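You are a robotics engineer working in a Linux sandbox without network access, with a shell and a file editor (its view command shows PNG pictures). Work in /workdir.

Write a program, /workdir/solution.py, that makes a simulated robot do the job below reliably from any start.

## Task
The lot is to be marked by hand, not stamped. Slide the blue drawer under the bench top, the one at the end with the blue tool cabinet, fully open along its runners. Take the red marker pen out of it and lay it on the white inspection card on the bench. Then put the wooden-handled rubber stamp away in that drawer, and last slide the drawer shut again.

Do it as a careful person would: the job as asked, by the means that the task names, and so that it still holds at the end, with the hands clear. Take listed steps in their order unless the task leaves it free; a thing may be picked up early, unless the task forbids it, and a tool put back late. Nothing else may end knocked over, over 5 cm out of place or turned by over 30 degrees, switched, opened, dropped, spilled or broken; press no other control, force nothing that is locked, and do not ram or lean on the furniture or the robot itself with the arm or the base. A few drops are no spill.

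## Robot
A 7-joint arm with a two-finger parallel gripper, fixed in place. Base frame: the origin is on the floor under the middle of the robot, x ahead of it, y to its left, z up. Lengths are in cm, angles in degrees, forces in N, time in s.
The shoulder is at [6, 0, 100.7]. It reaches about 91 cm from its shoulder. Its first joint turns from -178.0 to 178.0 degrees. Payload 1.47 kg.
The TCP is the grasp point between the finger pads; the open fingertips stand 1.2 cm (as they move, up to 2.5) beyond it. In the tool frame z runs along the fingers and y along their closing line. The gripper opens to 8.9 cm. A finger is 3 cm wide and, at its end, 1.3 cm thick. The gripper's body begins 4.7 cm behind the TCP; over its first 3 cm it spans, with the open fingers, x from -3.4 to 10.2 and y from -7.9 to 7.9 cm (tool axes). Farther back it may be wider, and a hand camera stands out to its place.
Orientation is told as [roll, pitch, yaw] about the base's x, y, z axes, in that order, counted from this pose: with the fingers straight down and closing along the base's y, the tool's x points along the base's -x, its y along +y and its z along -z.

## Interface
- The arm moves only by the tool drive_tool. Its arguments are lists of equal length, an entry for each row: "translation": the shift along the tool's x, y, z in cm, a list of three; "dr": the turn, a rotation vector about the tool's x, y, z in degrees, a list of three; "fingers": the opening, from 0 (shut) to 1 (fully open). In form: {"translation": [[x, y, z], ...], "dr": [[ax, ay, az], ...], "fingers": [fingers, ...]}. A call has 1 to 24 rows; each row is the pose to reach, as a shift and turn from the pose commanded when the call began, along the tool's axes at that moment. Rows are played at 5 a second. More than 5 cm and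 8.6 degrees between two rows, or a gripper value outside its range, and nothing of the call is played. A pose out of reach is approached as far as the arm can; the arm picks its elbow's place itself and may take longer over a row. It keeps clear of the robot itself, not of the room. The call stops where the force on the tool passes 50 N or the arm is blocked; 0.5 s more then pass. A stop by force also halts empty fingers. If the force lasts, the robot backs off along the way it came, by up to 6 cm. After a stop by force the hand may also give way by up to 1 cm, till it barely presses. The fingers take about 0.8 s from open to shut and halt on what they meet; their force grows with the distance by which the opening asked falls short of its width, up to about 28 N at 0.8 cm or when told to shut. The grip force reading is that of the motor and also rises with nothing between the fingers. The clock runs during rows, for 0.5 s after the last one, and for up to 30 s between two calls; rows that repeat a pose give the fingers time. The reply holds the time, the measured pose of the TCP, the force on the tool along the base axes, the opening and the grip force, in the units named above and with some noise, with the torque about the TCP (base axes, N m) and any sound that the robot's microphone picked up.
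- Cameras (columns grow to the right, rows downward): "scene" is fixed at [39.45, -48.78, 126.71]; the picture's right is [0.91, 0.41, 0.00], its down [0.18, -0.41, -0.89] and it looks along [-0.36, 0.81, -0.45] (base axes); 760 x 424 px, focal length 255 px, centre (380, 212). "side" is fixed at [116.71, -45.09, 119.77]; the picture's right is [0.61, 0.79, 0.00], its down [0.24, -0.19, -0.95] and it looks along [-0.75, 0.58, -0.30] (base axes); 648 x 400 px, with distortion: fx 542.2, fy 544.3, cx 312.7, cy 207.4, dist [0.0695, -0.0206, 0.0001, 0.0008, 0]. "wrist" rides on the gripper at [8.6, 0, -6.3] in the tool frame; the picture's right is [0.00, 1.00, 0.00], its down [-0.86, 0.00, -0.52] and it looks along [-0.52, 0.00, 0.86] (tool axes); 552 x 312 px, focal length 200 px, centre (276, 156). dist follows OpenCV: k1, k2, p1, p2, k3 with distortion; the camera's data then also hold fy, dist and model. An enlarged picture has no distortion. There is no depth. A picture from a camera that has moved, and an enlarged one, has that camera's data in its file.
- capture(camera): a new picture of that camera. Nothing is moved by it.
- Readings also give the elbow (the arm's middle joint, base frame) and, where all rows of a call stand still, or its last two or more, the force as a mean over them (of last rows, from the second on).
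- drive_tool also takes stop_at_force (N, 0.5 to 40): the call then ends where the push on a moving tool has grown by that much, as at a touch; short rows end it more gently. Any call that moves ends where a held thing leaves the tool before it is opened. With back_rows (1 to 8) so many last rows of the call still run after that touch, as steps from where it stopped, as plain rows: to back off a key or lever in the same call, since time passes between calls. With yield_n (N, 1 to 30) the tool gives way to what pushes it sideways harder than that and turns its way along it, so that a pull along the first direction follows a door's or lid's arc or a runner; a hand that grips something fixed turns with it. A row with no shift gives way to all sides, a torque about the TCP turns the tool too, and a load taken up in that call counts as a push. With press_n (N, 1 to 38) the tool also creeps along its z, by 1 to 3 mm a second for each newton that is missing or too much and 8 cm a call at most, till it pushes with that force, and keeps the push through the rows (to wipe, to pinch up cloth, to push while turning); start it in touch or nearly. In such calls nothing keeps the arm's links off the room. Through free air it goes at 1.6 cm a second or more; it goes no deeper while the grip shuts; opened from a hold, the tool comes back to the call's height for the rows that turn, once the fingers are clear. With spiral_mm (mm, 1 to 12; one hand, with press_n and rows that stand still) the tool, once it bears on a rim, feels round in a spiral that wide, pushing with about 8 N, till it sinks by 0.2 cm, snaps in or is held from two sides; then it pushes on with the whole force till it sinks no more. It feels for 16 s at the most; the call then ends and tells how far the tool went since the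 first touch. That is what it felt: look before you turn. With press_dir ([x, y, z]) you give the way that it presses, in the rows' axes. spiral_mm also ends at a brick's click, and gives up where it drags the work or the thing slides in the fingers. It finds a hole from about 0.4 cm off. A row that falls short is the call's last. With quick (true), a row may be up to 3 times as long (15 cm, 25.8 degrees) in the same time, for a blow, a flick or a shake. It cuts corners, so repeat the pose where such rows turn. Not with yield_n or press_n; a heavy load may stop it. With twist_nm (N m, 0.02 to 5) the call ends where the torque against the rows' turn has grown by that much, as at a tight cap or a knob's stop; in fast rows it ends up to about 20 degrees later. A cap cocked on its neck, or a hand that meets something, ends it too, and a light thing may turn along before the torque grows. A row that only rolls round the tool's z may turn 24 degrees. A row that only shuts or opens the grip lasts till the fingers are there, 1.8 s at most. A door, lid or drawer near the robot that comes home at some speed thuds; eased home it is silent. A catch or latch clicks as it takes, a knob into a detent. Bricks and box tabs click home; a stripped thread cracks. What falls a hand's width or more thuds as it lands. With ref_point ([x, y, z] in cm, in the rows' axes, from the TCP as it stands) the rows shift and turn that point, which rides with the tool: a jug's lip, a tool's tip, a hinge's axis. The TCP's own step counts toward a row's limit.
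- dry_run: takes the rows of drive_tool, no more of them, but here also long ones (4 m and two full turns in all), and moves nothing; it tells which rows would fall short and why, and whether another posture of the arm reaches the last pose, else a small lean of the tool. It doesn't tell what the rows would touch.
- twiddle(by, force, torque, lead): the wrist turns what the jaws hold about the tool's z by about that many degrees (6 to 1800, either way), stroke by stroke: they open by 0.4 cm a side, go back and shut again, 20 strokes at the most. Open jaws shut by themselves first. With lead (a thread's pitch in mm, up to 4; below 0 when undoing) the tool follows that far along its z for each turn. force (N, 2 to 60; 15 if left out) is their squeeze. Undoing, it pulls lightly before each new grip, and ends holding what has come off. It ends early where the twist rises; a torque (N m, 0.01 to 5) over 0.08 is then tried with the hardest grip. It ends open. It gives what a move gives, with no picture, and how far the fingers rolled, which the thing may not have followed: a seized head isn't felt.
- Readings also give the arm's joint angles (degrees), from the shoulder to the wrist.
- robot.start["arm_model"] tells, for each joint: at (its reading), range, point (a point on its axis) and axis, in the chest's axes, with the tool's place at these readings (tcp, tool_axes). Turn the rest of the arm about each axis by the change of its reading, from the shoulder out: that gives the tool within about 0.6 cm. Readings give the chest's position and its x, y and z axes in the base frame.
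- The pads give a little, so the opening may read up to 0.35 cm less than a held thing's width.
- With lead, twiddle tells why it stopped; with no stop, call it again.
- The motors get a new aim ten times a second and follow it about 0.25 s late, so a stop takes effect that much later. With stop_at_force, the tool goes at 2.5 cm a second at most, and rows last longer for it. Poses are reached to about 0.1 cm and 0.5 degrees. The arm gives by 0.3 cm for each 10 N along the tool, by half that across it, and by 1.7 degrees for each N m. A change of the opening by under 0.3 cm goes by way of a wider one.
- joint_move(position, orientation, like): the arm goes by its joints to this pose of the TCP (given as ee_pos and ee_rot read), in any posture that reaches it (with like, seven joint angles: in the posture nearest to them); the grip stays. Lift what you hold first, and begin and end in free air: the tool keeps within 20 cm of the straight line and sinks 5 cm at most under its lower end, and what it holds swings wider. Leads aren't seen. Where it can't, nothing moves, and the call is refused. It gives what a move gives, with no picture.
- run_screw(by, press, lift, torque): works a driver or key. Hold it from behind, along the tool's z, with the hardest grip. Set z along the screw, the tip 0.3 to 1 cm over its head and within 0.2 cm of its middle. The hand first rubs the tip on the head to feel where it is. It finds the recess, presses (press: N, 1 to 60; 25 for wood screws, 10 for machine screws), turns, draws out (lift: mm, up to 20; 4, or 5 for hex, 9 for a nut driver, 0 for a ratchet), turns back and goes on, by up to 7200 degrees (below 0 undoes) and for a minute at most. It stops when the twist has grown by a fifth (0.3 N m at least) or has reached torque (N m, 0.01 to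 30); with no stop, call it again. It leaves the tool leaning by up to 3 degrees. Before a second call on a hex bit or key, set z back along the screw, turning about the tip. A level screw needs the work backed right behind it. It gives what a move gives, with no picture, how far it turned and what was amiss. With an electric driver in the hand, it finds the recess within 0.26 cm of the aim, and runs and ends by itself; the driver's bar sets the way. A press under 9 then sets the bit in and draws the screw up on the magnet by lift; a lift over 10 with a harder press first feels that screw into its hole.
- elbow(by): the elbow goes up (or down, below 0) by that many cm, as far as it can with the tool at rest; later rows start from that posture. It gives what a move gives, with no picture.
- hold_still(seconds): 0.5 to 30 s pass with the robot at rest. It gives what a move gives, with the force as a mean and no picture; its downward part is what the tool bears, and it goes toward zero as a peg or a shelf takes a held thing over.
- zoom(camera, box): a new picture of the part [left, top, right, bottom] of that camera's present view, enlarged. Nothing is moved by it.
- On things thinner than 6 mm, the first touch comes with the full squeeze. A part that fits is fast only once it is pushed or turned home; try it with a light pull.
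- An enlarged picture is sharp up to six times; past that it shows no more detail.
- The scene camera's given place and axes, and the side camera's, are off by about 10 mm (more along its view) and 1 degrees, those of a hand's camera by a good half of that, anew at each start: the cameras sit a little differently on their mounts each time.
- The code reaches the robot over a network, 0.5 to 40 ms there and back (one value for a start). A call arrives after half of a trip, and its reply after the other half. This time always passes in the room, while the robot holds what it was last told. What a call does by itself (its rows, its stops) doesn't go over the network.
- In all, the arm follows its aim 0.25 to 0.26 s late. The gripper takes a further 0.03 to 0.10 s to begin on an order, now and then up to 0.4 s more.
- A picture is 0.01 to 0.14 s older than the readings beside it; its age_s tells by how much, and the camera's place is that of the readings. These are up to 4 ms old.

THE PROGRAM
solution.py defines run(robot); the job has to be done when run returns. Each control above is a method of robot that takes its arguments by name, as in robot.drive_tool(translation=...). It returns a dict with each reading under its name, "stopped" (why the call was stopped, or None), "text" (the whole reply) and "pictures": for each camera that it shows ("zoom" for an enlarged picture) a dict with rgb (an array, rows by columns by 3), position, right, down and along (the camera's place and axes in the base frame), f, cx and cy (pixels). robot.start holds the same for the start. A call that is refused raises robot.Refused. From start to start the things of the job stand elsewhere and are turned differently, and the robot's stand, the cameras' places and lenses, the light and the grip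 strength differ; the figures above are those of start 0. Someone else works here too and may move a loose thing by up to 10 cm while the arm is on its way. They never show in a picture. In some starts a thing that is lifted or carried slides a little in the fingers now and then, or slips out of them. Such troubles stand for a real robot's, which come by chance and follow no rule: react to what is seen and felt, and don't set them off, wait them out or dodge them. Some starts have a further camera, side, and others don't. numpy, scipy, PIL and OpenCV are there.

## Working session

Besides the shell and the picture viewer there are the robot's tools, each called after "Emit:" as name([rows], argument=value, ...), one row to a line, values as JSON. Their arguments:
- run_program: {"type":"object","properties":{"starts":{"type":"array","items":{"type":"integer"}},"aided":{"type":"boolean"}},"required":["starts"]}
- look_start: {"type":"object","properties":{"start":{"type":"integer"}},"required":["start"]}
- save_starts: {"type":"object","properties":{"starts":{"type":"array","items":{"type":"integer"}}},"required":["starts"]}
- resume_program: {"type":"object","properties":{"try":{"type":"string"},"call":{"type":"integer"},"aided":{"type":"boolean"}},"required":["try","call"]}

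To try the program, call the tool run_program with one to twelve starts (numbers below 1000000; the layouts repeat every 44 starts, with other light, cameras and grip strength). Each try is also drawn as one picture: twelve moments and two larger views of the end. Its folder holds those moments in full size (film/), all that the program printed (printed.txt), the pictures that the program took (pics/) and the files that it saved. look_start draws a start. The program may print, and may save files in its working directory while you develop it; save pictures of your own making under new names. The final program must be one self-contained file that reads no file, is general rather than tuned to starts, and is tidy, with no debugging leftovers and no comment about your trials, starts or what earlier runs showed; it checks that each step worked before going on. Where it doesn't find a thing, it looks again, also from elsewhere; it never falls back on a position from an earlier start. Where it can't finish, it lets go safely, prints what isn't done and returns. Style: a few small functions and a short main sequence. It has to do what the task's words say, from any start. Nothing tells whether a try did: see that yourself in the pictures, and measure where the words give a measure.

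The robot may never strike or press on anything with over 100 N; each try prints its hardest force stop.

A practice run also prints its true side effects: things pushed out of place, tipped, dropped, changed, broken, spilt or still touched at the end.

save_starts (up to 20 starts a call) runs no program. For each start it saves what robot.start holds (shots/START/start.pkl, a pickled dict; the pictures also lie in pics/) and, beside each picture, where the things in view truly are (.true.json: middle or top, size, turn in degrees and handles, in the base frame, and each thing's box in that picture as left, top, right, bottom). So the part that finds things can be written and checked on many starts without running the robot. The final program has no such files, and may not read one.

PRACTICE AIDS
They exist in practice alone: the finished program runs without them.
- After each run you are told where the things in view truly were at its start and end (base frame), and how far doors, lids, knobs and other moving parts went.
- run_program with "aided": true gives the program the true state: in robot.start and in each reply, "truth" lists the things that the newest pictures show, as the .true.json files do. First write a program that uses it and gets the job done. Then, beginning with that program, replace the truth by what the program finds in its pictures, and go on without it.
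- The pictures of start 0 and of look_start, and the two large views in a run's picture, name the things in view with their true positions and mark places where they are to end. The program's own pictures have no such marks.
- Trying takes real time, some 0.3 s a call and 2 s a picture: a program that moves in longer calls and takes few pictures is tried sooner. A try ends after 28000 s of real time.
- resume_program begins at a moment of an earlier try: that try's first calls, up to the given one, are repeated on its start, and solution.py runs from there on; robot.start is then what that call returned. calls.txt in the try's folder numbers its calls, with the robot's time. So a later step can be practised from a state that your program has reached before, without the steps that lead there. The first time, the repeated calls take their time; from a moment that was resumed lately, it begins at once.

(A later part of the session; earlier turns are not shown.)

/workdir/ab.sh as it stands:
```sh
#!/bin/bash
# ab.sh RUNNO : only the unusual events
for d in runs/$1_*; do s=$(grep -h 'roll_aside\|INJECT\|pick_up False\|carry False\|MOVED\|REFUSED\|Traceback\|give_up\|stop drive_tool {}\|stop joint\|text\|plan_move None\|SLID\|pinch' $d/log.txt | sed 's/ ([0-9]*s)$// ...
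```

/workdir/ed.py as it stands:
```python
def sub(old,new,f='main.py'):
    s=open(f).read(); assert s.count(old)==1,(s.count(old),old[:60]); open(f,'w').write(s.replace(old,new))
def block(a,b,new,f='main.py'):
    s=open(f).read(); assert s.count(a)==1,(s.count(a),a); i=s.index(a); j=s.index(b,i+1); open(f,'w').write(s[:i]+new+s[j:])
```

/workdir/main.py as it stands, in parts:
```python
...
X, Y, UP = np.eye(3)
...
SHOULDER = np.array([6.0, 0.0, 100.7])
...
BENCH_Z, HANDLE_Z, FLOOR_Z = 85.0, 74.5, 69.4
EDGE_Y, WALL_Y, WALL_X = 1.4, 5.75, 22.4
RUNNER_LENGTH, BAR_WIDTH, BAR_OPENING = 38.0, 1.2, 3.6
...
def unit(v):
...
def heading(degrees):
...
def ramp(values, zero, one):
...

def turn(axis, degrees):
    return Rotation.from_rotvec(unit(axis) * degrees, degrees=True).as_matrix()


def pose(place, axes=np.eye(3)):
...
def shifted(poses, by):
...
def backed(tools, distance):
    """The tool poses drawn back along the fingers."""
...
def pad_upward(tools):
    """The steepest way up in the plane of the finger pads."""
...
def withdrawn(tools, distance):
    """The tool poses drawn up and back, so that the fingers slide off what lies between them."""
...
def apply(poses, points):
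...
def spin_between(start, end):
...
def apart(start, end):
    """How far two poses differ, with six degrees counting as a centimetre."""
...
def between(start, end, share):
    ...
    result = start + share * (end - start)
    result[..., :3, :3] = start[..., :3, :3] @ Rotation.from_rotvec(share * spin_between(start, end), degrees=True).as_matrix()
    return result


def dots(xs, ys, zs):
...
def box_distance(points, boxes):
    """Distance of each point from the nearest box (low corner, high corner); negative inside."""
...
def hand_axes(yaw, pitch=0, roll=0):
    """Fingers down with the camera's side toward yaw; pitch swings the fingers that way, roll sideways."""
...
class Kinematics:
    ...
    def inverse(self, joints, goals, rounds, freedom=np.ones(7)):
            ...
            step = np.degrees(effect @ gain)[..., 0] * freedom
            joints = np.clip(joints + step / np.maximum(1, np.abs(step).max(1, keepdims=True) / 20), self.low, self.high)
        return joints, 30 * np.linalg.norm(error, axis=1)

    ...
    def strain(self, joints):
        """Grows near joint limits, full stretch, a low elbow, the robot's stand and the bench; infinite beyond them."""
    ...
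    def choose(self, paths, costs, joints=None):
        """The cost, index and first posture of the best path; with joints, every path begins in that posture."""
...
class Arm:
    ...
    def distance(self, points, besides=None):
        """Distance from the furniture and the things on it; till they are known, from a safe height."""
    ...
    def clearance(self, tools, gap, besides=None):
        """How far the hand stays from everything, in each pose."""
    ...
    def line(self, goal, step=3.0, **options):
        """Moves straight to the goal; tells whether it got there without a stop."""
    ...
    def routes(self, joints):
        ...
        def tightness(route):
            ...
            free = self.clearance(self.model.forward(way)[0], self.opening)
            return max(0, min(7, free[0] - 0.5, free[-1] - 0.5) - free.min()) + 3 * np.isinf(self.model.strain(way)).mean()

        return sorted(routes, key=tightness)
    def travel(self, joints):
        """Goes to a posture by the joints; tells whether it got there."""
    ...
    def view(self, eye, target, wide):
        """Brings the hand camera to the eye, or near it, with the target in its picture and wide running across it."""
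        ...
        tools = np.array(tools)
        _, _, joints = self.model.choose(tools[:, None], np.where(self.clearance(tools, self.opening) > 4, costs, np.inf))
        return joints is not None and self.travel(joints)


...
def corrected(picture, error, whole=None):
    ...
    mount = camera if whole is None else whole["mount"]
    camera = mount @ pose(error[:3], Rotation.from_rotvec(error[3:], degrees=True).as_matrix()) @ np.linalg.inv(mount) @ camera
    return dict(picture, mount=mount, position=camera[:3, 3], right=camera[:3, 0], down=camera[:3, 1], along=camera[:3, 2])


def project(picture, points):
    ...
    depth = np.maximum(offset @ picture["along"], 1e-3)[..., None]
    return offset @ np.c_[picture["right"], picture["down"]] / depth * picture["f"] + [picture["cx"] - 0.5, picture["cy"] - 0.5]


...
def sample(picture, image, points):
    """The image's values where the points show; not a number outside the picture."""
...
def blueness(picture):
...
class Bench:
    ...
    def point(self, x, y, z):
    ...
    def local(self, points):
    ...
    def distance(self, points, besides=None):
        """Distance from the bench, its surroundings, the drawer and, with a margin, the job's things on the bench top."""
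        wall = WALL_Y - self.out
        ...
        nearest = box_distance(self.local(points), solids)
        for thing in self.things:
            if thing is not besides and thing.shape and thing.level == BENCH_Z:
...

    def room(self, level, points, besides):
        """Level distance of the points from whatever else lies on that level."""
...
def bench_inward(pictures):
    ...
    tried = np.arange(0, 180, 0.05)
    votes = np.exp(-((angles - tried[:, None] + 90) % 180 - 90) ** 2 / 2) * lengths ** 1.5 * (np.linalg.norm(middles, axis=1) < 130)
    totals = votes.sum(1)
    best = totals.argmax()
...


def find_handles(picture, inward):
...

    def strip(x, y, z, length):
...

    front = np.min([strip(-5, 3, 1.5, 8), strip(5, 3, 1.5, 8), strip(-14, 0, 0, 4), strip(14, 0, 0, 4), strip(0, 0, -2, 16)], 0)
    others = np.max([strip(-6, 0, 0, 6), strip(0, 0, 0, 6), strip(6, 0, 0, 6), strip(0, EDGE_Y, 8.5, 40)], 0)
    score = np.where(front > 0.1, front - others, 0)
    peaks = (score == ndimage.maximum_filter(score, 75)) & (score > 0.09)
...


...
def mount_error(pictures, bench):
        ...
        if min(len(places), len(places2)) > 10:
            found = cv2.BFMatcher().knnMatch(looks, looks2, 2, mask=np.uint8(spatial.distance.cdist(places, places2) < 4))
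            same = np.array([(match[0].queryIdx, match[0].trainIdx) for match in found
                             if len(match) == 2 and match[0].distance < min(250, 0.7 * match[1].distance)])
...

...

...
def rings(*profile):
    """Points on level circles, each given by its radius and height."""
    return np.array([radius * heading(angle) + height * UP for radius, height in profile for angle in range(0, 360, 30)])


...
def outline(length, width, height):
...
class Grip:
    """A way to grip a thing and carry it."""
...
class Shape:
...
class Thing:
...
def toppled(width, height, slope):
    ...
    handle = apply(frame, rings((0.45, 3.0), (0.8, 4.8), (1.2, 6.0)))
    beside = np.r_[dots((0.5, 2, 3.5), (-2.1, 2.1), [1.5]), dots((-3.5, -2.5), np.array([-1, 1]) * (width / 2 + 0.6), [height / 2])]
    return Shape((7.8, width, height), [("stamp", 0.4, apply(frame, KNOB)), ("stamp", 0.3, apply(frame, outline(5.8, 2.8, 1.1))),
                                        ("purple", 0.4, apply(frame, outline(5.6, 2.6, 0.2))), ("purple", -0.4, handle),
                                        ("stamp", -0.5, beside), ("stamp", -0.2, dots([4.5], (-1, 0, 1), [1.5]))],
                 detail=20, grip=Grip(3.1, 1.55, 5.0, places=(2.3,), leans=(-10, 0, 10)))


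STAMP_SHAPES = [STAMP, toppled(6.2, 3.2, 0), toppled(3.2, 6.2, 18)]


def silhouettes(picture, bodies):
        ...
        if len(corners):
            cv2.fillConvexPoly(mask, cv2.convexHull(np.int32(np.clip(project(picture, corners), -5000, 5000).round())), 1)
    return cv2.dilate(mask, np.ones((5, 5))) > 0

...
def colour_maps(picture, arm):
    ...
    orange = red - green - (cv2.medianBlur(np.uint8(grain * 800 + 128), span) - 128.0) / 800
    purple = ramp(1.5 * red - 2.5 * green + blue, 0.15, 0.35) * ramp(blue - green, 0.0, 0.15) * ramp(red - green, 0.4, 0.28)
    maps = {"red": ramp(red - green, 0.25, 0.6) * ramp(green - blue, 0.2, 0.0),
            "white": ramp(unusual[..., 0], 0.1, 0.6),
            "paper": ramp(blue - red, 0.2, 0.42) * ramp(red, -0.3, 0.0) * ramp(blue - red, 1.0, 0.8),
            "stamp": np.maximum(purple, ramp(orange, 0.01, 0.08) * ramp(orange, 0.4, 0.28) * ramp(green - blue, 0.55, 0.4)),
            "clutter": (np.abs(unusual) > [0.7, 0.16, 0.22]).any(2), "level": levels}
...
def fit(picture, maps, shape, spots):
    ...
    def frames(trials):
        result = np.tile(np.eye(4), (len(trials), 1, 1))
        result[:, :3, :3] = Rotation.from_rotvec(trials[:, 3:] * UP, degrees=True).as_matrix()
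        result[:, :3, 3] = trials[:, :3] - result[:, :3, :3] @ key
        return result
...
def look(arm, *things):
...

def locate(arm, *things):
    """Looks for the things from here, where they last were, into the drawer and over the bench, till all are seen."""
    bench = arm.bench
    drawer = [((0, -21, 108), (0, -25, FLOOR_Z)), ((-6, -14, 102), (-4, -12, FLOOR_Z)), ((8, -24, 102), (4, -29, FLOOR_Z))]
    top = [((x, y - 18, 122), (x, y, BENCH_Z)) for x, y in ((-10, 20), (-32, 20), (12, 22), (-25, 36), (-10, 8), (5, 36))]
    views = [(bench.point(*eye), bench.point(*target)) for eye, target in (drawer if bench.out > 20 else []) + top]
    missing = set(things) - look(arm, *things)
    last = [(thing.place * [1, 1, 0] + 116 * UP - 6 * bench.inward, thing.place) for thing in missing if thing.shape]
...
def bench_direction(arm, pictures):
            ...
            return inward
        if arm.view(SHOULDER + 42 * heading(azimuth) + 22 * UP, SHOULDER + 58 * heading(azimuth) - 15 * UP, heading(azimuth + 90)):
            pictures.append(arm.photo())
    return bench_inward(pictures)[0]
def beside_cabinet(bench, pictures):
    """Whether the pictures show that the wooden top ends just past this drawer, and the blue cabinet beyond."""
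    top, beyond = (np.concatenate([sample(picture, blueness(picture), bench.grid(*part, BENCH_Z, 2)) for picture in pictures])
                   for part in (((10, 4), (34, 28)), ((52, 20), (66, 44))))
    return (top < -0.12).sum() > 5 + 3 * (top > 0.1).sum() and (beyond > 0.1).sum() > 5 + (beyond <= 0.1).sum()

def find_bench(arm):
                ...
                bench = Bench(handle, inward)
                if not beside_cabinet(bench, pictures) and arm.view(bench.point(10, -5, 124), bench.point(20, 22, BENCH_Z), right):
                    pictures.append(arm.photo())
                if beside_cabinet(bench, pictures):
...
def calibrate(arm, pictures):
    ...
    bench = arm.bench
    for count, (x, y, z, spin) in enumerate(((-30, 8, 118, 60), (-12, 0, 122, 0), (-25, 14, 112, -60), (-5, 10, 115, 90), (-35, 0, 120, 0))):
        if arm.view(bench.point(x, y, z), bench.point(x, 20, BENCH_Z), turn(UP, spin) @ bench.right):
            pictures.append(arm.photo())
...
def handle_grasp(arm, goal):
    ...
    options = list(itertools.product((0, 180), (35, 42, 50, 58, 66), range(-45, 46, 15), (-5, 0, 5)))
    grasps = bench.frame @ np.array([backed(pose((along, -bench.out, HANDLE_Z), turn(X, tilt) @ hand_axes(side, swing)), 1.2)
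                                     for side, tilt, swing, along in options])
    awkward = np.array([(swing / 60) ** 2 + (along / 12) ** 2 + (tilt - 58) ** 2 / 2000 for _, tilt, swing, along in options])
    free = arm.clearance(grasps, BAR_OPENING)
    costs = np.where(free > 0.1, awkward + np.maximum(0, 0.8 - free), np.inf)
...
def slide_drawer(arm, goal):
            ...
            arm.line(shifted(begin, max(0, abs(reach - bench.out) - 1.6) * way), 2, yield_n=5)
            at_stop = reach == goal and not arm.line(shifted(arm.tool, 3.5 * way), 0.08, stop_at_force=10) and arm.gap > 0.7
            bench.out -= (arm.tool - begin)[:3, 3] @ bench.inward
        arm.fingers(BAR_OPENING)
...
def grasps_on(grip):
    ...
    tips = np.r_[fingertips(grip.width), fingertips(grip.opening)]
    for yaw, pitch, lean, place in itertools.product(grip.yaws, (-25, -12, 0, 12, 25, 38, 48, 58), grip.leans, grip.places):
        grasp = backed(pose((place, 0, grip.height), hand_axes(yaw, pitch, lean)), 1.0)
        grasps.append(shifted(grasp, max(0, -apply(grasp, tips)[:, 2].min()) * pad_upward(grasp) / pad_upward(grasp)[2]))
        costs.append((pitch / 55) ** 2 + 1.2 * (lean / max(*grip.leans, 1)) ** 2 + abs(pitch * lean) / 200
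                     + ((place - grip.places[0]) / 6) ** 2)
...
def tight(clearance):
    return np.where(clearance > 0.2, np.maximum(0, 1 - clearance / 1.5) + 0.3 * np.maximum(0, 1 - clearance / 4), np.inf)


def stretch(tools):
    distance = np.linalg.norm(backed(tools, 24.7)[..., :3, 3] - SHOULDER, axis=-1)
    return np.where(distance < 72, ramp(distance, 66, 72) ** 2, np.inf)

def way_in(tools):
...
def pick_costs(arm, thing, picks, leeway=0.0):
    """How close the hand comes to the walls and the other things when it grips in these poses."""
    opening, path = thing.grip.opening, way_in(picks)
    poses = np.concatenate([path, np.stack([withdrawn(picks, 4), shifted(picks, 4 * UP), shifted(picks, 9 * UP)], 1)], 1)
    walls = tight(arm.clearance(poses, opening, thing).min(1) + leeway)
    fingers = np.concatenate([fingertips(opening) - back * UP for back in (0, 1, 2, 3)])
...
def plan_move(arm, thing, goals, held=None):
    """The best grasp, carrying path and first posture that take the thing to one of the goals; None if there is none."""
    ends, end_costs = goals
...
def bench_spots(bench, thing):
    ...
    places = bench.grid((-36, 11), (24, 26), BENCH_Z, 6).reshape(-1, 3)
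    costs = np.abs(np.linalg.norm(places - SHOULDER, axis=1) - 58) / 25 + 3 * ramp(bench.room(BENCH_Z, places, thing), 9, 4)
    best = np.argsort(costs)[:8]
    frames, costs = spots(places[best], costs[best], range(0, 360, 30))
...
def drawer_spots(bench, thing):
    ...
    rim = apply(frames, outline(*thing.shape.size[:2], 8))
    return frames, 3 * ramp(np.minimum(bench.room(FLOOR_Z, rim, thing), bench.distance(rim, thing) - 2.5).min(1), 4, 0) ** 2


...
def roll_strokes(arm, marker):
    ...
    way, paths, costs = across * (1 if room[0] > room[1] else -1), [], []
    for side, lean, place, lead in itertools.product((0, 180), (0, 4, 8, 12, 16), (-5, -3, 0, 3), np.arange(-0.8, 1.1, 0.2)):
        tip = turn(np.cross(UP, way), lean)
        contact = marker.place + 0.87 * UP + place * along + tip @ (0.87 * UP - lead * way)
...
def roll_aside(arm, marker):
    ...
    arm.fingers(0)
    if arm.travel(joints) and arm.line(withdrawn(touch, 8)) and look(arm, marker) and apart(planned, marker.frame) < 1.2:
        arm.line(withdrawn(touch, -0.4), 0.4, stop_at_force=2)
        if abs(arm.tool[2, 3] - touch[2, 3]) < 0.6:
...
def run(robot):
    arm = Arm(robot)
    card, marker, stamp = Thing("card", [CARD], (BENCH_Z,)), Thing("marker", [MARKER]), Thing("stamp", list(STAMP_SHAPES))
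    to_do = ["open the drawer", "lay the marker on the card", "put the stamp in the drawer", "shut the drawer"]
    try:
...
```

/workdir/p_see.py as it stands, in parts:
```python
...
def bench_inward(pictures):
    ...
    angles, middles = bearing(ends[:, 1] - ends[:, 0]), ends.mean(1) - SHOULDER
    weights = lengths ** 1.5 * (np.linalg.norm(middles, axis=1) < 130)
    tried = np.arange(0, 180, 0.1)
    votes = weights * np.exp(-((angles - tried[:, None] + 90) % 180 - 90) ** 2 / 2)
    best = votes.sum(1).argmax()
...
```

```bash
cd /workdir && cp main.py main_v5.py && python3 - <<'E'
from ed import *
sub('''    result[..., :3, :3] = start[..., :3, :3] @ Rotation.from_rotvec(share * spin_between(start, end), degrees=True).as_matrix()
''','''    result[..., :3, :3] = start[..., :3, :3] @ spun(share * spin_between(start, end))
''')
sub('''def turn(axis, degrees):
    return Rotation.from_rotvec(unit(axis) * degrees, degrees=True).as_matrix()
''','''def spun(rotation_vectors):
    return Rotation.from_rotvec(rotation_vectors, degrees=True).as_matrix()


def turn(axis, degrees):
    return spun(unit(axis) * degrees)
''')
sub('''            joints = np.clip(joints + step / np.maximum(1, np.abs(step).max(1, keepdims=True) / 20), self.low, self.high)
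''','''            step /= np.maximum(1, np.abs(step).max(1, keepdims=True) / 20)
            joints = np.clip(joints + step, self.low, self.high)
''')
sub('''            return max(0, min(7, free[0] - 0.5, free[-1] - 0.5) - free.min()) + 3 * np.isinf(self.model.strain(way)).mean()
''','''            wanted = min(7, free[0] - 0.5, free[-1] - 0.5)
            return max(0, wanted - free.min()) + 3 * np.isinf(self.model.strain(way)).mean()
''')
sub('''        _, _, joints = self.model.choose(tools[:, None], np.where(self.clearance(tools, self.opening) > 4, costs, np.inf))
''','''        costs = np.where(self.clearance(tools, self.opening) > 4, costs, np.inf)
        _, _, joints = self.model.choose(tools[:, None], costs)
''')
sub('''    camera = mount @ pose(error[:3], Rotation.from_rotvec(error[3:], degrees=True).as_matrix()) @ np.linalg.inv(mount) @ camera
    return dict(picture, mount=mount, position=camera[:3, 3], right=camera[:3, 0], down=camera[:3, 1], along=camera[:3, 2])
''','''    right, down, along, position = (mount @ pose(error[:3], spun(error[3:])) @ np.linalg.inv(mount) @ camera)[:3].T
    return dict(picture, mount=mount, position=position, right=right, down=down, along=along)
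''')
sub('''    return offset @ np.c_[picture["right"], picture["down"]] / depth * picture["f"] + [picture["cx"] - 0.5, picture["cy"] - 0.5]
''','''    slopes = offset @ np.c_[picture["right"], picture["down"]] / depth
    return slopes * picture["f"] + [picture["cx"] - 0.5, picture["cy"] - 0.5]
''')
block('''        """Distance from the bench, its surroundings, the drawer and, with a margin''','''        for thing in self.things:''','''        """Distance from the furniture and, with a margin, from the job's things on the bench top."""
        wall = WALL_Y - self.out
        top, cabinet = ((-150, EDGE_Y, 80.5), (42, 80, BENCH_Z)), ((45, -5, 0), (130, 80, 100))
        crowded_parts = ((-150, 52, 80), (42, 80, 110)), ((-150, 25, 80), (-65, 80, 102))
        drawer = (((-24, wall - 2.75, 65), (24, wall - 0.65, 80.5)), ((-23, wall - 2, 65), (23, wall, 79)),
                  ((-26, wall, 65), (-WALL_X, 50, 79)), ((WALL_X, wall, 65), (26, 50, 79)),
                  ((-23, wall, 65), (23, 50, FLOOR_Z)))
        nearest = box_distance(self.local(points), [top, cabinet, *crowded_parts, *drawer])
''')
sub('''    votes = np.exp(-((angles - tried[:, None] + 90) % 180 - 90) ** 2 / 2) * lengths ** 1.5 * (np.linalg.norm(middles, axis=1) < 130)
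''','''    weights = lengths ** 1.5 * (np.linalg.norm(middles, axis=1) < 130)
    votes = np.exp(-((angles - tried[:, None] + 90) % 180 - 90) ** 2 / 2) * weights
''')
sub('''    front = np.min([strip(-5, 3, 1.5, 8), strip(5, 3, 1.5, 8), strip(-14, 0, 0, 4), strip(14, 0, 0, 4), strip(0, 0, -2, 16)], 0)
''','''    front = np.min([strip(-5, 3, 1.5, 8), strip(5, 3, 1.5, 8), strip(-14, 0, 0, 4), strip(14, 0, 0, 4),
                    strip(0, 0, -2, 16)], 0)
''')
sub('''            found = cv2.BFMatcher().knnMatch(looks, looks2, 2, mask=np.uint8(spatial.distance.cdist(places, places2) < 4))
''','''            near = spatial.distance.cdist(places, places2) < 4
            found = cv2.BFMatcher().knnMatch(looks, looks2, 2, mask=np.uint8(near))
''')
sub('''    return np.array([radius * heading(angle) + height * UP for radius, height in profile for angle in range(0, 360, 30)])
''','''    return np.array([radius * heading(angle) + z * UP for radius, z in profile for angle in range(0, 360, 30)])
''')
block('''    beside = np.r_[dots((0.5, 2, 3.5)''','''STAMP_SHAPES = ''','''    beside = np.r_[dots((0.5, 2, 3.5), (-2.1, 2.1), [1.5]),
                   dots((-3.5, -2.5), (-width / 2 - 0.6, width / 2 + 0.6), [height / 2])]
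    marks = [("stamp", 0.4, apply(frame, KNOB)), ("stamp", 0.3, apply(frame, outline(5.8, 2.8, 1.1))),
             ("purple", 0.4, apply(frame, outline(5.6, 2.6, 0.2))), ("purple", -0.4, handle),
             ("stamp", -0.5, beside), ("stamp", -0.2, dots([4.5], (-1, 0, 1), [1.5]))]
    return Shape((7.8, width, height), marks, detail=20, grip=Grip(3.1, 1.55, 5.0, places=(2.3,), leans=(-10, 0, 10)))


''')
sub('''            cv2.fillConvexPoly(mask, cv2.convexHull(np.int32(np.clip(project(picture, corners), -5000, 5000).round())), 1)
''','''            pixels = np.int32(np.clip(project(picture, corners), -5000, 5000).round())
            cv2.fillConvexPoly(mask, cv2.convexHull(pixels), 1)
''')
sub('''    purple = ramp(1.5 * red - 2.5 * green + blue, 0.15, 0.35) * ramp(blue - green, 0.0, 0.15) * ramp(red - green, 0.4, 0.28)
''','''    varnish = ramp(orange, 0.01, 0.08) * ramp(orange, 0.4, 0.28) * ramp(green - blue, 0.55, 0.4)
    purple = (ramp(1.5 * red - 2.5 * green + blue, 0.15, 0.35) * ramp(blue - green, 0.0, 0.15)
              * ramp(red - green, 0.4, 0.28))
''')
sub('''np.maximum(purple, ramp(orange, 0.01, 0.08) * ramp(orange, 0.4, 0.28) * ramp(green - blue, 0.55, 0.4)),''','''np.maximum(purple, varnish),''')
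sub('''        result[:, :3, :3] = Rotation.from_rotvec(trials[:, 3:] * UP, degrees=True).as_matrix()
''','''        result[:, :3, :3] = spun(trials[:, 3:] * UP)
''')
block('''    drawer = [((0, -21, 108)''','''    missing = set(things)''','''    views = [(bench.point(*eye), bench.point(*target)) for eye, target in DRAWER_VIEWS * (bench.out > 20) + TOP_VIEWS]
''')
sub('''def locate(arm, *things):''','''# Where the hand camera is and what it looks at, in the bench's frame.
DRAWER_VIEWS = [((0, -21, 108), (0, -25, FLOOR_Z)), ((-6, -14, 102), (-4, -12, FLOOR_Z)),
                ((8, -24, 102), (4, -29, FLOOR_Z))]
TOP_VIEWS = [((x, y - 18, 122), (x, y, BENCH_Z))
             for x, y in ((-10, 20), (-32, 20), (12, 22), (-25, 36), (-10, 8), (5, 36))]


def locate(arm, *things):''')
sub('''        if arm.view(SHOULDER + 42 * heading(azimuth) + 22 * UP, SHOULDER + 58 * heading(azimuth) - 15 * UP, heading(azimuth + 90)):
''','''        ahead = heading(azimuth)
        if arm.view(SHOULDER + 42 * ahead + 22 * UP, SHOULDER + 58 * ahead - 15 * UP, np.cross(UP, ahead)):
''')
block('''    top, beyond = (np.concatenate''','''    return (top < -0.12)''','''    def blue(low, high):
        grid = bench.grid(low, high, BENCH_Z, 2)
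        return np.concatenate([sample(picture, blueness(picture), grid) for picture in pictures])

    top, beyond = blue((10, 4), (34, 28)), blue((52, 20), (66, 44))
''')
sub('''                if not beside_cabinet(bench, pictures) and arm.view(bench.point(10, -5, 124), bench.point(20, 22, BENCH_Z), right):
''','''                if (not beside_cabinet(bench, pictures)
                        and arm.view(bench.point(10, -5, 124), bench.point(20, 22, BENCH_Z), right)):
''')
sub('''    for count, (x, y, z, spin) in enumerate(((-30, 8, 118, 60), (-12, 0, 122, 0), (-25, 14, 112, -60), (-5, 10, 115, 90), (-35, 0, 120, 0))):
''','''    eyes = (-30, 8, 118, 60), (-12, 0, 122, 0), (-25, 14, 112, -60), (-5, 10, 115, 90), (-35, 0, 120, 0)
    for count, (x, y, z, spin) in enumerate(eyes):
''')
block('''    grasps = bench.frame @ np.array([backed(pose((along''','''    free = arm.clearance(grasps, BAR_OPENING)''','''    on_bar = np.array([pose((along, -bench.out, HANDLE_Z), turn(X, tilt) @ hand_axes(side, swing))
                       for side, tilt, swing, along in options])
    grasps = bench.frame @ backed(on_bar, 1.2)
    _, tilt, swing, along = np.transpose(options)
    awkward = (swing / 60) ** 2 + (along / 12) ** 2 + (tilt - 58) ** 2 / 2000
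''')
sub('''            at_stop = reach == goal and not arm.line(shifted(arm.tool, 3.5 * way), 0.08, stop_at_force=10) and arm.gap > 0.7
''','''            if reach == goal:
                at_stop = not arm.line(shifted(arm.tool, 3.5 * way), 0.08, stop_at_force=10) and arm.gap > 0.7
''')
sub('''    for yaw, pitch, lean, place in itertools.product(grip.yaws, (-25, -12, 0, 12, 25, 38, 48, 58), grip.leans, grip.places):
''','''    pitches = -25, -12, 0, 12, 25, 38, 48, 58
    for yaw, pitch, lean, place in itertools.product(grip.yaws, pitches, grip.leans, grip.places):
''')
sub('''        grasps.append(shifted(grasp, max(0, -apply(grasp, tips)[:, 2].min()) * pad_upward(grasp) / pad_upward(grasp)[2]))
''','''        too_deep = max(0, -apply(grasp, tips)[:, 2].min())
        grasps.append(shifted(grasp, too_deep * pad_upward(grasp) / pad_upward(grasp)[2]))
''')
sub('''    return np.where(clearance > 0.2, np.maximum(0, 1 - clearance / 1.5) + 0.3 * np.maximum(0, 1 - clearance / 4), np.inf)
''','''    """The cost of passing something so closely."""
    return np.where(clearance > 0.2, ramp(clearance, 1.5, 0) + 0.3 * ramp(clearance, 4, 0), np.inf)
''')
sub('''def stretch(tools):
''','''def stretch(tools):
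    """The cost of having the wrist so far from the shoulder."""
''')
sub('''    opening, path = thing.grip.opening, way_in(picks)
    poses = np.concatenate([path, np.stack([withdrawn(picks, 4), shifted(picks, 4 * UP), shifted(picks, 9 * UP)], 1)], 1)
''','''    opening = thing.grip.opening
    passed = np.stack([withdrawn(picks, 4), shifted(picks, 4 * UP), shifted(picks, 9 * UP)], 1)
    poses = np.concatenate([way_in(picks), passed], 1)
''')
sub('''    """The best grasp, carrying path and first posture that take the thing to one of the goals; None if there is none."""''','''    """The best grasp, carrying path and first posture that take the thing to one of the goals, or None."""''')
sub('''    costs = np.abs(np.linalg.norm(places - SHOULDER, axis=1) - 58) / 25 + 3 * ramp(bench.room(BENCH_Z, places, thing), 9, 4)
''','''    reach, room = np.linalg.norm(places - SHOULDER, axis=1), bench.room(BENCH_Z, places, thing)
    costs = np.abs(reach - 58) / 25 + 3 * ramp(room, 9, 4)
''')
sub('''    return frames, 3 * ramp(np.minimum(bench.room(FLOOR_Z, rim, thing), bench.distance(rim, thing) - 2.5).min(1), 4, 0) ** 2
''','''    room = np.minimum(bench.room(FLOOR_Z, rim, thing), bench.distance(rim, thing) - 2.5).min(1)
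    return frames, 3 * ramp(room, 4, 0) ** 2
''')
sub('''    for side, lean, place, lead in itertools.product((0, 180), (0, 4, 8, 12, 16), (-5, -3, 0, 3), np.arange(-0.8, 1.1, 0.2)):
''','''    options = itertools.product((0, 180), (0, 4, 8, 12, 16), (-5, -3, 0, 3), np.arange(-0.8, 1.1, 0.2))
    for side, lean, place, lead in options:
''')
sub('''    if arm.travel(joints) and arm.line(withdrawn(touch, 8)) and look(arm, marker) and apart(planned, marker.frame) < 1.2:
''','''    hovering = arm.travel(joints) and arm.line(withdrawn(touch, 8))
    if hovering and look(arm, marker) and apart(planned, marker.frame) < 1.2:
''')
sub('''    card, marker, stamp = Thing("card", [CARD], (BENCH_Z,)), Thing("marker", [MARKER]), Thing("stamp", list(STAMP_SHAPES))
''','''    card = Thing("card", [CARD], levels=(BENCH_Z,))
    marker, stamp = Thing("marker", [MARKER]), Thing("stamp", list(STAMP_SHAPES))
''')
E
awk 'length>120{print FNR": "$0}' main.py; wc -l main.py; python3 -c "exec(open('main.py').read())"; cat main.py harness.py > solution.py
```

```text
1262 main.py
```

Emit:
run_program(starts=[112,123,124,125,126,127,128,129,130,131,132,133], aided=true)

```text
start 112: the program ran to its end; ended at 168 s after 90 calls; force stops 0; side effects: none; picture: runs/030_start112/film.png
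truly, at the start (base frame, cm): right bench drawer middle [87.3, 13.8, 72.6], slid to 0.0 (shut 0.0, open 38.0); inspection card middle [92.4, -8.9, 85.1], turned -153.0 degrees; rubber stamp middle [76.0, 28.5, 88.9], turned -29.0 degrees
truly, at the end (base frame, cm): right bench drawer middle [87.3, 13.8, 72.6], slid to 0.0 (shut 0.0, open 38.0); marker pen middle [92.1, -8.9, 86.1], turned 177.0 degrees; inspection card middle [92.4, -9.0, 85.1], turned -153.0 degrees; rubber stamp middle [84.0, 12.6, 73.3], turned -7.0 degrees
truly, parts that move: right bench drawer slides from 0 (shut) to 380 (open) mm: 0 at the start, 0 to 380 on the way, 0 at the end
The job is done.

start 123: the program ran to its end; ended at 171 s after 93 calls; force stops 0; side effects: none; picture: runs/030_start123/film.png
truly, at the start (base frame, cm): right bench drawer middle [66.5, -57.0, 72.6], slid to 0.0 (shut 0.0, open 38.0); inspection card middle [54.9, -62.6, 85.1], turned -120.0 degrees; rubber stamp middle [72.3, -53.9, 88.9], turned 116.0 degrees
truly, at the end (base frame, cm): right bench drawer middle [66.5, -57.0, 72.6], slid to 0.0 (shut 0.0, open 38.0); marker pen middle [54.7, -63.1, 86.1], turned -76.0 degrees; inspection card middle [54.9, -62.6, 85.1], turned -120.0 degrees; rubber stamp middle [67.4, -57.6, 73.3], turned 65.0 degrees; masking tape middle [62.0, -69.0, 70.6], turned -90.0 degrees; pen middle [64.0, -53.1, 69.9], turned -98.0 degrees
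truly, parts that move: right bench drawer slides from 0 (shut) to 380 (open) mm: 0 at the start, 0 to 380 on the way, 0 at the end; parts scale tare button slides from 0 (shut) to 2 (open) mm: -0 at the start, -0 to -0 on the way, -0 at the end
The job is done.

start 124: the program ran to its end; ended at 164 s after 93 calls; force stops 0; side effects: none; picture: runs/030_start124/film.png
truly, at the start (base frame, cm): right bench drawer middle [80.3, 6.7, 72.6], slid to 0.0 (shut 0.0, open 38.0); inspection card middle [84.1, 21.6, 85.1], turned 38.0 degrees; rubber stamp middle [59.8, 38.5, 88.9], turned -74.0 degrees
truly, at the end (base frame, cm): right bench drawer middle [80.3, 6.7, 72.6], slid to 0.0 (shut 0.0, open 38.0); marker pen middle [84.0, 21.8, 86.1], turned -157.0 degrees; inspection card middle [84.1, 21.6, 85.1], turned 38.0 degrees; rubber stamp middle [70.0, 12.5, 73.3], turned -83.0 degrees
truly, parts that move: right bench drawer slides from 0 (shut) to 380 (open) mm: 0 at the start, 0 to 380 on the way, 0 at the end; parts scale tare button slides from 0 (shut) to 2 (open) mm: -0 at the start, -0 to -0 on the way, -0 at the end
The job is done.

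start 125: the program ran to its end; ended at 269 s after 157 calls; force stops 0; side effects: none; picture: runs/030_start125/film.png
truly, at the start (base frame, cm): right bench drawer middle [56.5, -57.0, 72.6], slid to 0.0 (shut 0.0, open 38.0); inspection card middle [51.4, -66.2, 85.1], turned -40.0 degrees; rubber stamp middle [71.4, -39.1, 88.9], turned 167.0 degrees
truly, at the end (base frame, cm): right bench drawer middle [56.5, -57.0, 72.6], slid to 0.0 (shut 0.0, open 38.0); marker pen middle [51.4, -66.2, 86.1], turned 140.0 degrees; inspection card middle [51.4, -66.3, 85.1], turned -40.0 degrees; rubber stamp middle [50.7, -55.2, 71.0], turned 180.0 degrees; pen middle [57.2, -45.0, 69.9], turned -98.0 degrees
truly, parts that move: right bench drawer slides from 0 (shut) to 380 (open) mm: 0 at the start, 0 to 380 on the way, 0 at the end; parts scale tare button slides from 0 (shut) to 2 (open) mm: -0 at the start, -0 to -0 on the way, -0 at the end
The job is done.

start 126: the program ran to its end; ended at 225 s after 119 calls; force stops 0; side effects: none; picture: runs/030_start126/film.png
truly, at the start (base frame, cm): right bench drawer middle [80.3, -0.3, 72.6], slid to 0.0 (shut 0.0, open 38.0); inspection card middle [83.9, -16.3, 85.1], turned -120.0 degrees; rubber stamp middle [56.6, 18.3, 88.9], turned 126.0 degrees; parts scale tare button middle [48.0, 54.4, 86.9], slid to -0.0 (shut 0.0, open 0.2)
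truly, at the end (base frame, cm): right bench drawer middle [80.3, -0.3, 72.6], slid to 0.0 (shut 0.0, open 38.0); marker pen middle [84.4, -16.2, 86.1], turned 0.0 degrees; inspection card middle [84.0, -16.3, 85.1], turned -120.0 degrees; rubber stamp middle [80.6, 2.2, 73.3], turned 131.0 degrees; masking tape middle [85.6, -12.0, 70.6], turned -45.0 degrees; pen middle [73.2, 3.2, 69.9], turned -53.0 degrees
truly, parts that move: right bench drawer slides from 0 (shut) to 380 (open) mm: 0 at the start, 0 to 380 on the way, 0 at the end; parts scale tare button slides from 0 (shut) to 2 (open) mm: -0 at the start, -0 to -0 on the way, -0 at the end
The job is done.

start 127: the program ran to its end; ended at 226 s after 143 calls; force stops 0; side effects: none; picture: runs/030_start127/film.png
truly, at the start (base frame, cm): right bench drawer middle [77.0, 56.5, 72.6], slid to 0.0 (shut 0.0, open 38.0); inspection card middle [77.8, 45.6, 85.1], turned 136.0 degrees; rubber stamp middle [48.8, 48.8, 88.9], turned 7.0 degrees
truly, at the end (base frame, cm): right bench drawer middle [77.0, 56.5, 72.6], slid to -0.0 (shut 0.0, open 38.0); marker pen middle [77.7, 45.6, 86.1], turned -120.0 degrees; inspection card middle [77.9, 45.6, 85.1], turned 136.0 degrees; rubber stamp middle [78.1, 58.5, 73.3], turned -11.0 degrees; masking tape middle [89.0, 52.0, 70.6], turned 0.0 degrees; pen middle [71.2, 54.0, 69.9], turned -8.0 degrees
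truly, parts that move: right bench drawer slides from 0 (shut) to 380 (open) mm: 0 at the start, 0 to 380 on the way, -0 at the end; parts scale tare button slides from 0 (shut) to 2 (open) mm: -0 at the start, -0 to -0 on the way, -0 at the end
The job is done.

start 128: the program ran to its end; ended at 191 s after 104 calls; force stops 0; side effects: none; picture: runs/030_start128/film.png
truly, at the start (base frame, cm): right bench drawer middle [56.5, -57.0, 72.6], slid to 0.0 (shut 0.0, open 38.0); inspection card middle [48.6, -64.9, 85.1], turned -4.0 degrees; rubber stamp middle [63.8, -20.5, 88.9], turned -51.0 degrees
truly, at the end (base frame, cm): right bench drawer middle [56.5, -57.0, 72.6], slid to 0.0 (shut 0.0, open 38.0); marker pen middle [48.8, -65.3, 86.1], turned -33.0 degrees; inspection card middle [48.6, -64.9, 85.1], turned -3.0 degrees; rubber stamp middle [53.1, -53.2, 73.3], turned -47.0 degrees
truly, parts that move: right bench drawer slides from 0 (shut) to 380 (open) mm: 0 at the start, 0 to 380 on the way, 0 at the end; parts scale tare button slides from 0 (shut) to 2 (open) mm: -0 at the start, -0 to -0 on the way, -0 at the end
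The job is done.

start 129: the program ran to its end; ended at 177 s after 93 calls; force stops 0; side effects: none; picture: runs/030_start129/film.png
truly, at the start (base frame, cm): right bench drawer middle [80.3, 6.7, 72.6], slid to 0.0 (shut 0.0, open 38.0); inspection card middle [85.3, -2.8, 85.1], turned 14.0 degrees; rubber stamp middle [69.4, 26.5, 88.9], turned -172.0 degrees
truly, at the end (base frame, cm): right bench drawer middle [80.3, 6.7, 72.6], slid to 0.0 (shut 0.0, open 38.0); marker pen middle [85.2, -3.0, 86.1], turned 11.0 degrees; inspection card middle [85.3, -2.8, 85.1], turned 14.0 degrees; rubber stamp middle [78.7, 7.0, 73.3], turned -170.0 degrees; masking tape middle [85.6, -4.9, 70.6], turned -45.0 degrees
truly, parts that move: right bench drawer slides from 0 (shut) to 380 (open) mm: 0 at the start, 0 to 380 on the way, 0 at the end; parts scale tare button slides from 0 (shut) to 2 (open) mm: -0 at the start, -0 to -0 on the way, -0 at the end
The job is done.

start 130: the program ran to its end; ended at 230 s after 132 calls; force stops 0; side effects: none; picture: runs/030_start130/film.png
truly, at the start (base frame, cm): right bench drawer middle [61.5, -52.0, 72.6], slid to 0.0 (shut 0.0, open 38.0); inspection card middle [79.6, -42.6, 85.1], turned -164.0 degrees; rubber stamp middle [50.3, -43.5, 88.9], turned -152.0 degrees
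truly, at the end (base frame, cm): right bench drawer middle [61.5, -52.0, 72.6], slid to -0.0 (shut 0.0, open 38.0); marker pen middle [79.6, -42.7, 86.2], turned 153.0 degrees; inspection card middle [79.6, -42.6, 85.1], turned -164.0 degrees; rubber stamp middle [60.9, -48.1, 73.3], turned -154.0 degrees; pen middle [55.4, -39.9, 69.9], turned -98.0 degrees
truly, parts that move: right bench drawer slides from 0 (shut) to 380 (open) mm: 0 at the start, 0 to 380 on the way, -0 at the end; parts scale tare button slides from 0 (shut) to 2 (open) mm: -0 at the start, -0 to -0 on the way, -0 at the end
The job is done.

start 131: the program ran to its end; ended at 172 s after 97 calls; force stops 0; side effects: none; picture: runs/030_start131/film.png
truly, at the start (base frame, cm): right bench drawer middle [62.0, 61.5, 72.6], slid to 0.0 (shut 0.0, open 38.0); inspection card middle [41.2, 64.7, 85.1], turned 1.0 degrees; rubber stamp middle [45.4, 50.0, 88.9], turned 73.0 degrees
truly, at the end (base frame, cm): right bench drawer middle [62.0, 61.5, 72.6], slid to -0.0 (shut 0.0, open 38.0); marker pen middle [41.2, 64.7, 86.1], turned 14.0 degrees; inspection card middle [41.2, 64.7, 85.1], turned 1.0 degrees; rubber stamp middle [63.2, 60.7, 73.3], turned 68.0 degrees; masking tape middle [74.0, 57.0, 70.6], turned 0.0 degrees
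truly, parts that move: right bench drawer slides from 0 (shut) to 380 (open) mm: 0 at the start, 0 to 380 on the way, -0 at the end
The job is done.

start 132: the program ran to its end; ended at 201 s after 108 calls; force stops 0; side effects: none; picture: runs/030_start132/film.png
truly, at the start (base frame, cm): right bench drawer middle [62.0, 51.5, 72.6], slid to 0.0 (shut 0.0, open 38.0); inspection card middle [41.4, 39.3, 85.1], turned -74.0 degrees; rubber stamp middle [37.0, 48.6, 88.9], turned 1.0 degrees
truly, at the end (base frame, cm): right bench drawer middle [62.0, 51.5, 72.6], slid to -0.0 (shut 0.0, open 38.0); marker pen middle [41.4, 39.3, 86.1], turned -29.0 degrees; inspection card middle [41.4, 39.3, 85.1], turned -74.0 degrees; rubber stamp middle [53.1, 53.6, 73.3], turned 10.0 degrees; pen middle [50.0, 45.9, 69.9], turned -8.0 degrees
truly, parts that move: right bench drawer slides from 0 (shut) to 380 (open) mm: 0 at the start, 0 to 380 on the way, -0 at the end; parts scale tare button slides from 0 (shut) to 2 (open) mm: -0 at the start, -0 to -0 on the way, -0 at the end
The job is done.

start 133: the program ran to its end; ended at 172 s after 94 calls; force stops 0; side effects: none; picture: runs/030_start133/film.png
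truly, at the start (base frame, cm): right bench drawer middle [94.4, 6.8, 72.6], slid to 0.0 (shut 0.0, open 38.0); inspection card middle [73.9, 10.6, 85.1], turned 179.0 degrees; rubber stamp middle [79.5, 22.7, 88.9], turned 163.0 degrees
truly, at the end (base frame, cm): right bench drawer middle [94.4, 6.8, 72.6], slid to 0.0 (shut 0.0, open 38.0); marker pen middle [73.9, 10.7, 86.1], turned 179.0 degrees; inspection card middle [73.9, 10.5, 85.1], turned 180.0 degrees; rubber stamp middle [84.0, 16.1, 73.3], turned -153.0 degrees; pen middle [90.0, 7.6, 69.9], turned -53.0 degrees
truly, parts that move: right bench drawer slides from 0 (shut) to 380 (open) mm: 0 at the start, 0 to 380 on the way, 0 at the end; parts scale tare button slides from 0 (shut) to 2 (open) mm: -0 at the start, -0 to -0 on the way, -0 at the end
The job is done.
```

```bash
cd /workdir && ./ab.sh 030
```

```text
start112: 
start123: 116 SLID rubber [-1.4 0. 2.3] [-0.2 0.3 0. ] at [ 0.4 -15.9 78.7]
start124: 151 thud
start125: 77 LEFT|80 carry False gap 0.02 at [-12.4 11.5 91.9]|81 text out of reach, approached as far as the arm can: row 5 (row 5: the arm is stretched|150 LEFT|152 carry False gap 0.01 at [-12.4 19.2 96.2]|177 LEFT|178 carry False gap 0.03 at [-13. 22.4 96. ]|194 pick_up False gap 5.80|260 thud
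start126: 51 pinch 2.47|72 LEFT|74 carry False gap 1.19 at [-13.2 -27.1 73.8]|79 pinch 2.39|88 MOVED marker pen [ 4.2 5.4 -0.1] 36|101 pick_up False gap 2.41
start127: 65 MOVED marker pen [-0.1 0.3 0. ] 11|127 MOVED marker pen [-0.3 0.2 0. ] 20
start128: 66 LEFT|69 carry False gap 0.01 at [ -1.2 -22.6 84.8]|87 MOVED marker pen [-0.2 0.2 0. ] 1
start129: 
start130: 49 pinch 2.48|73 SLID marker [-3.5 0.1 2.8] [-0.2 0.2 3.6] at [ -1.7 -21. 75.7]|73 LEFT|74 SLID marker [-3.7 0.3 6.5] [-0.2 2.4 1.5] at [ 0.1 -19.2 75.7]|75 carry False gap 1.21 at [ 0.1 -19.2 75.7]|216 thud
start131: 
start132: 52 pinch 2.28
start133: 131 SLID rubber [-0.8 0.1 2.8] [-0.2 -0.1 -0.1] at [-13.8 -19. 76.2]
```

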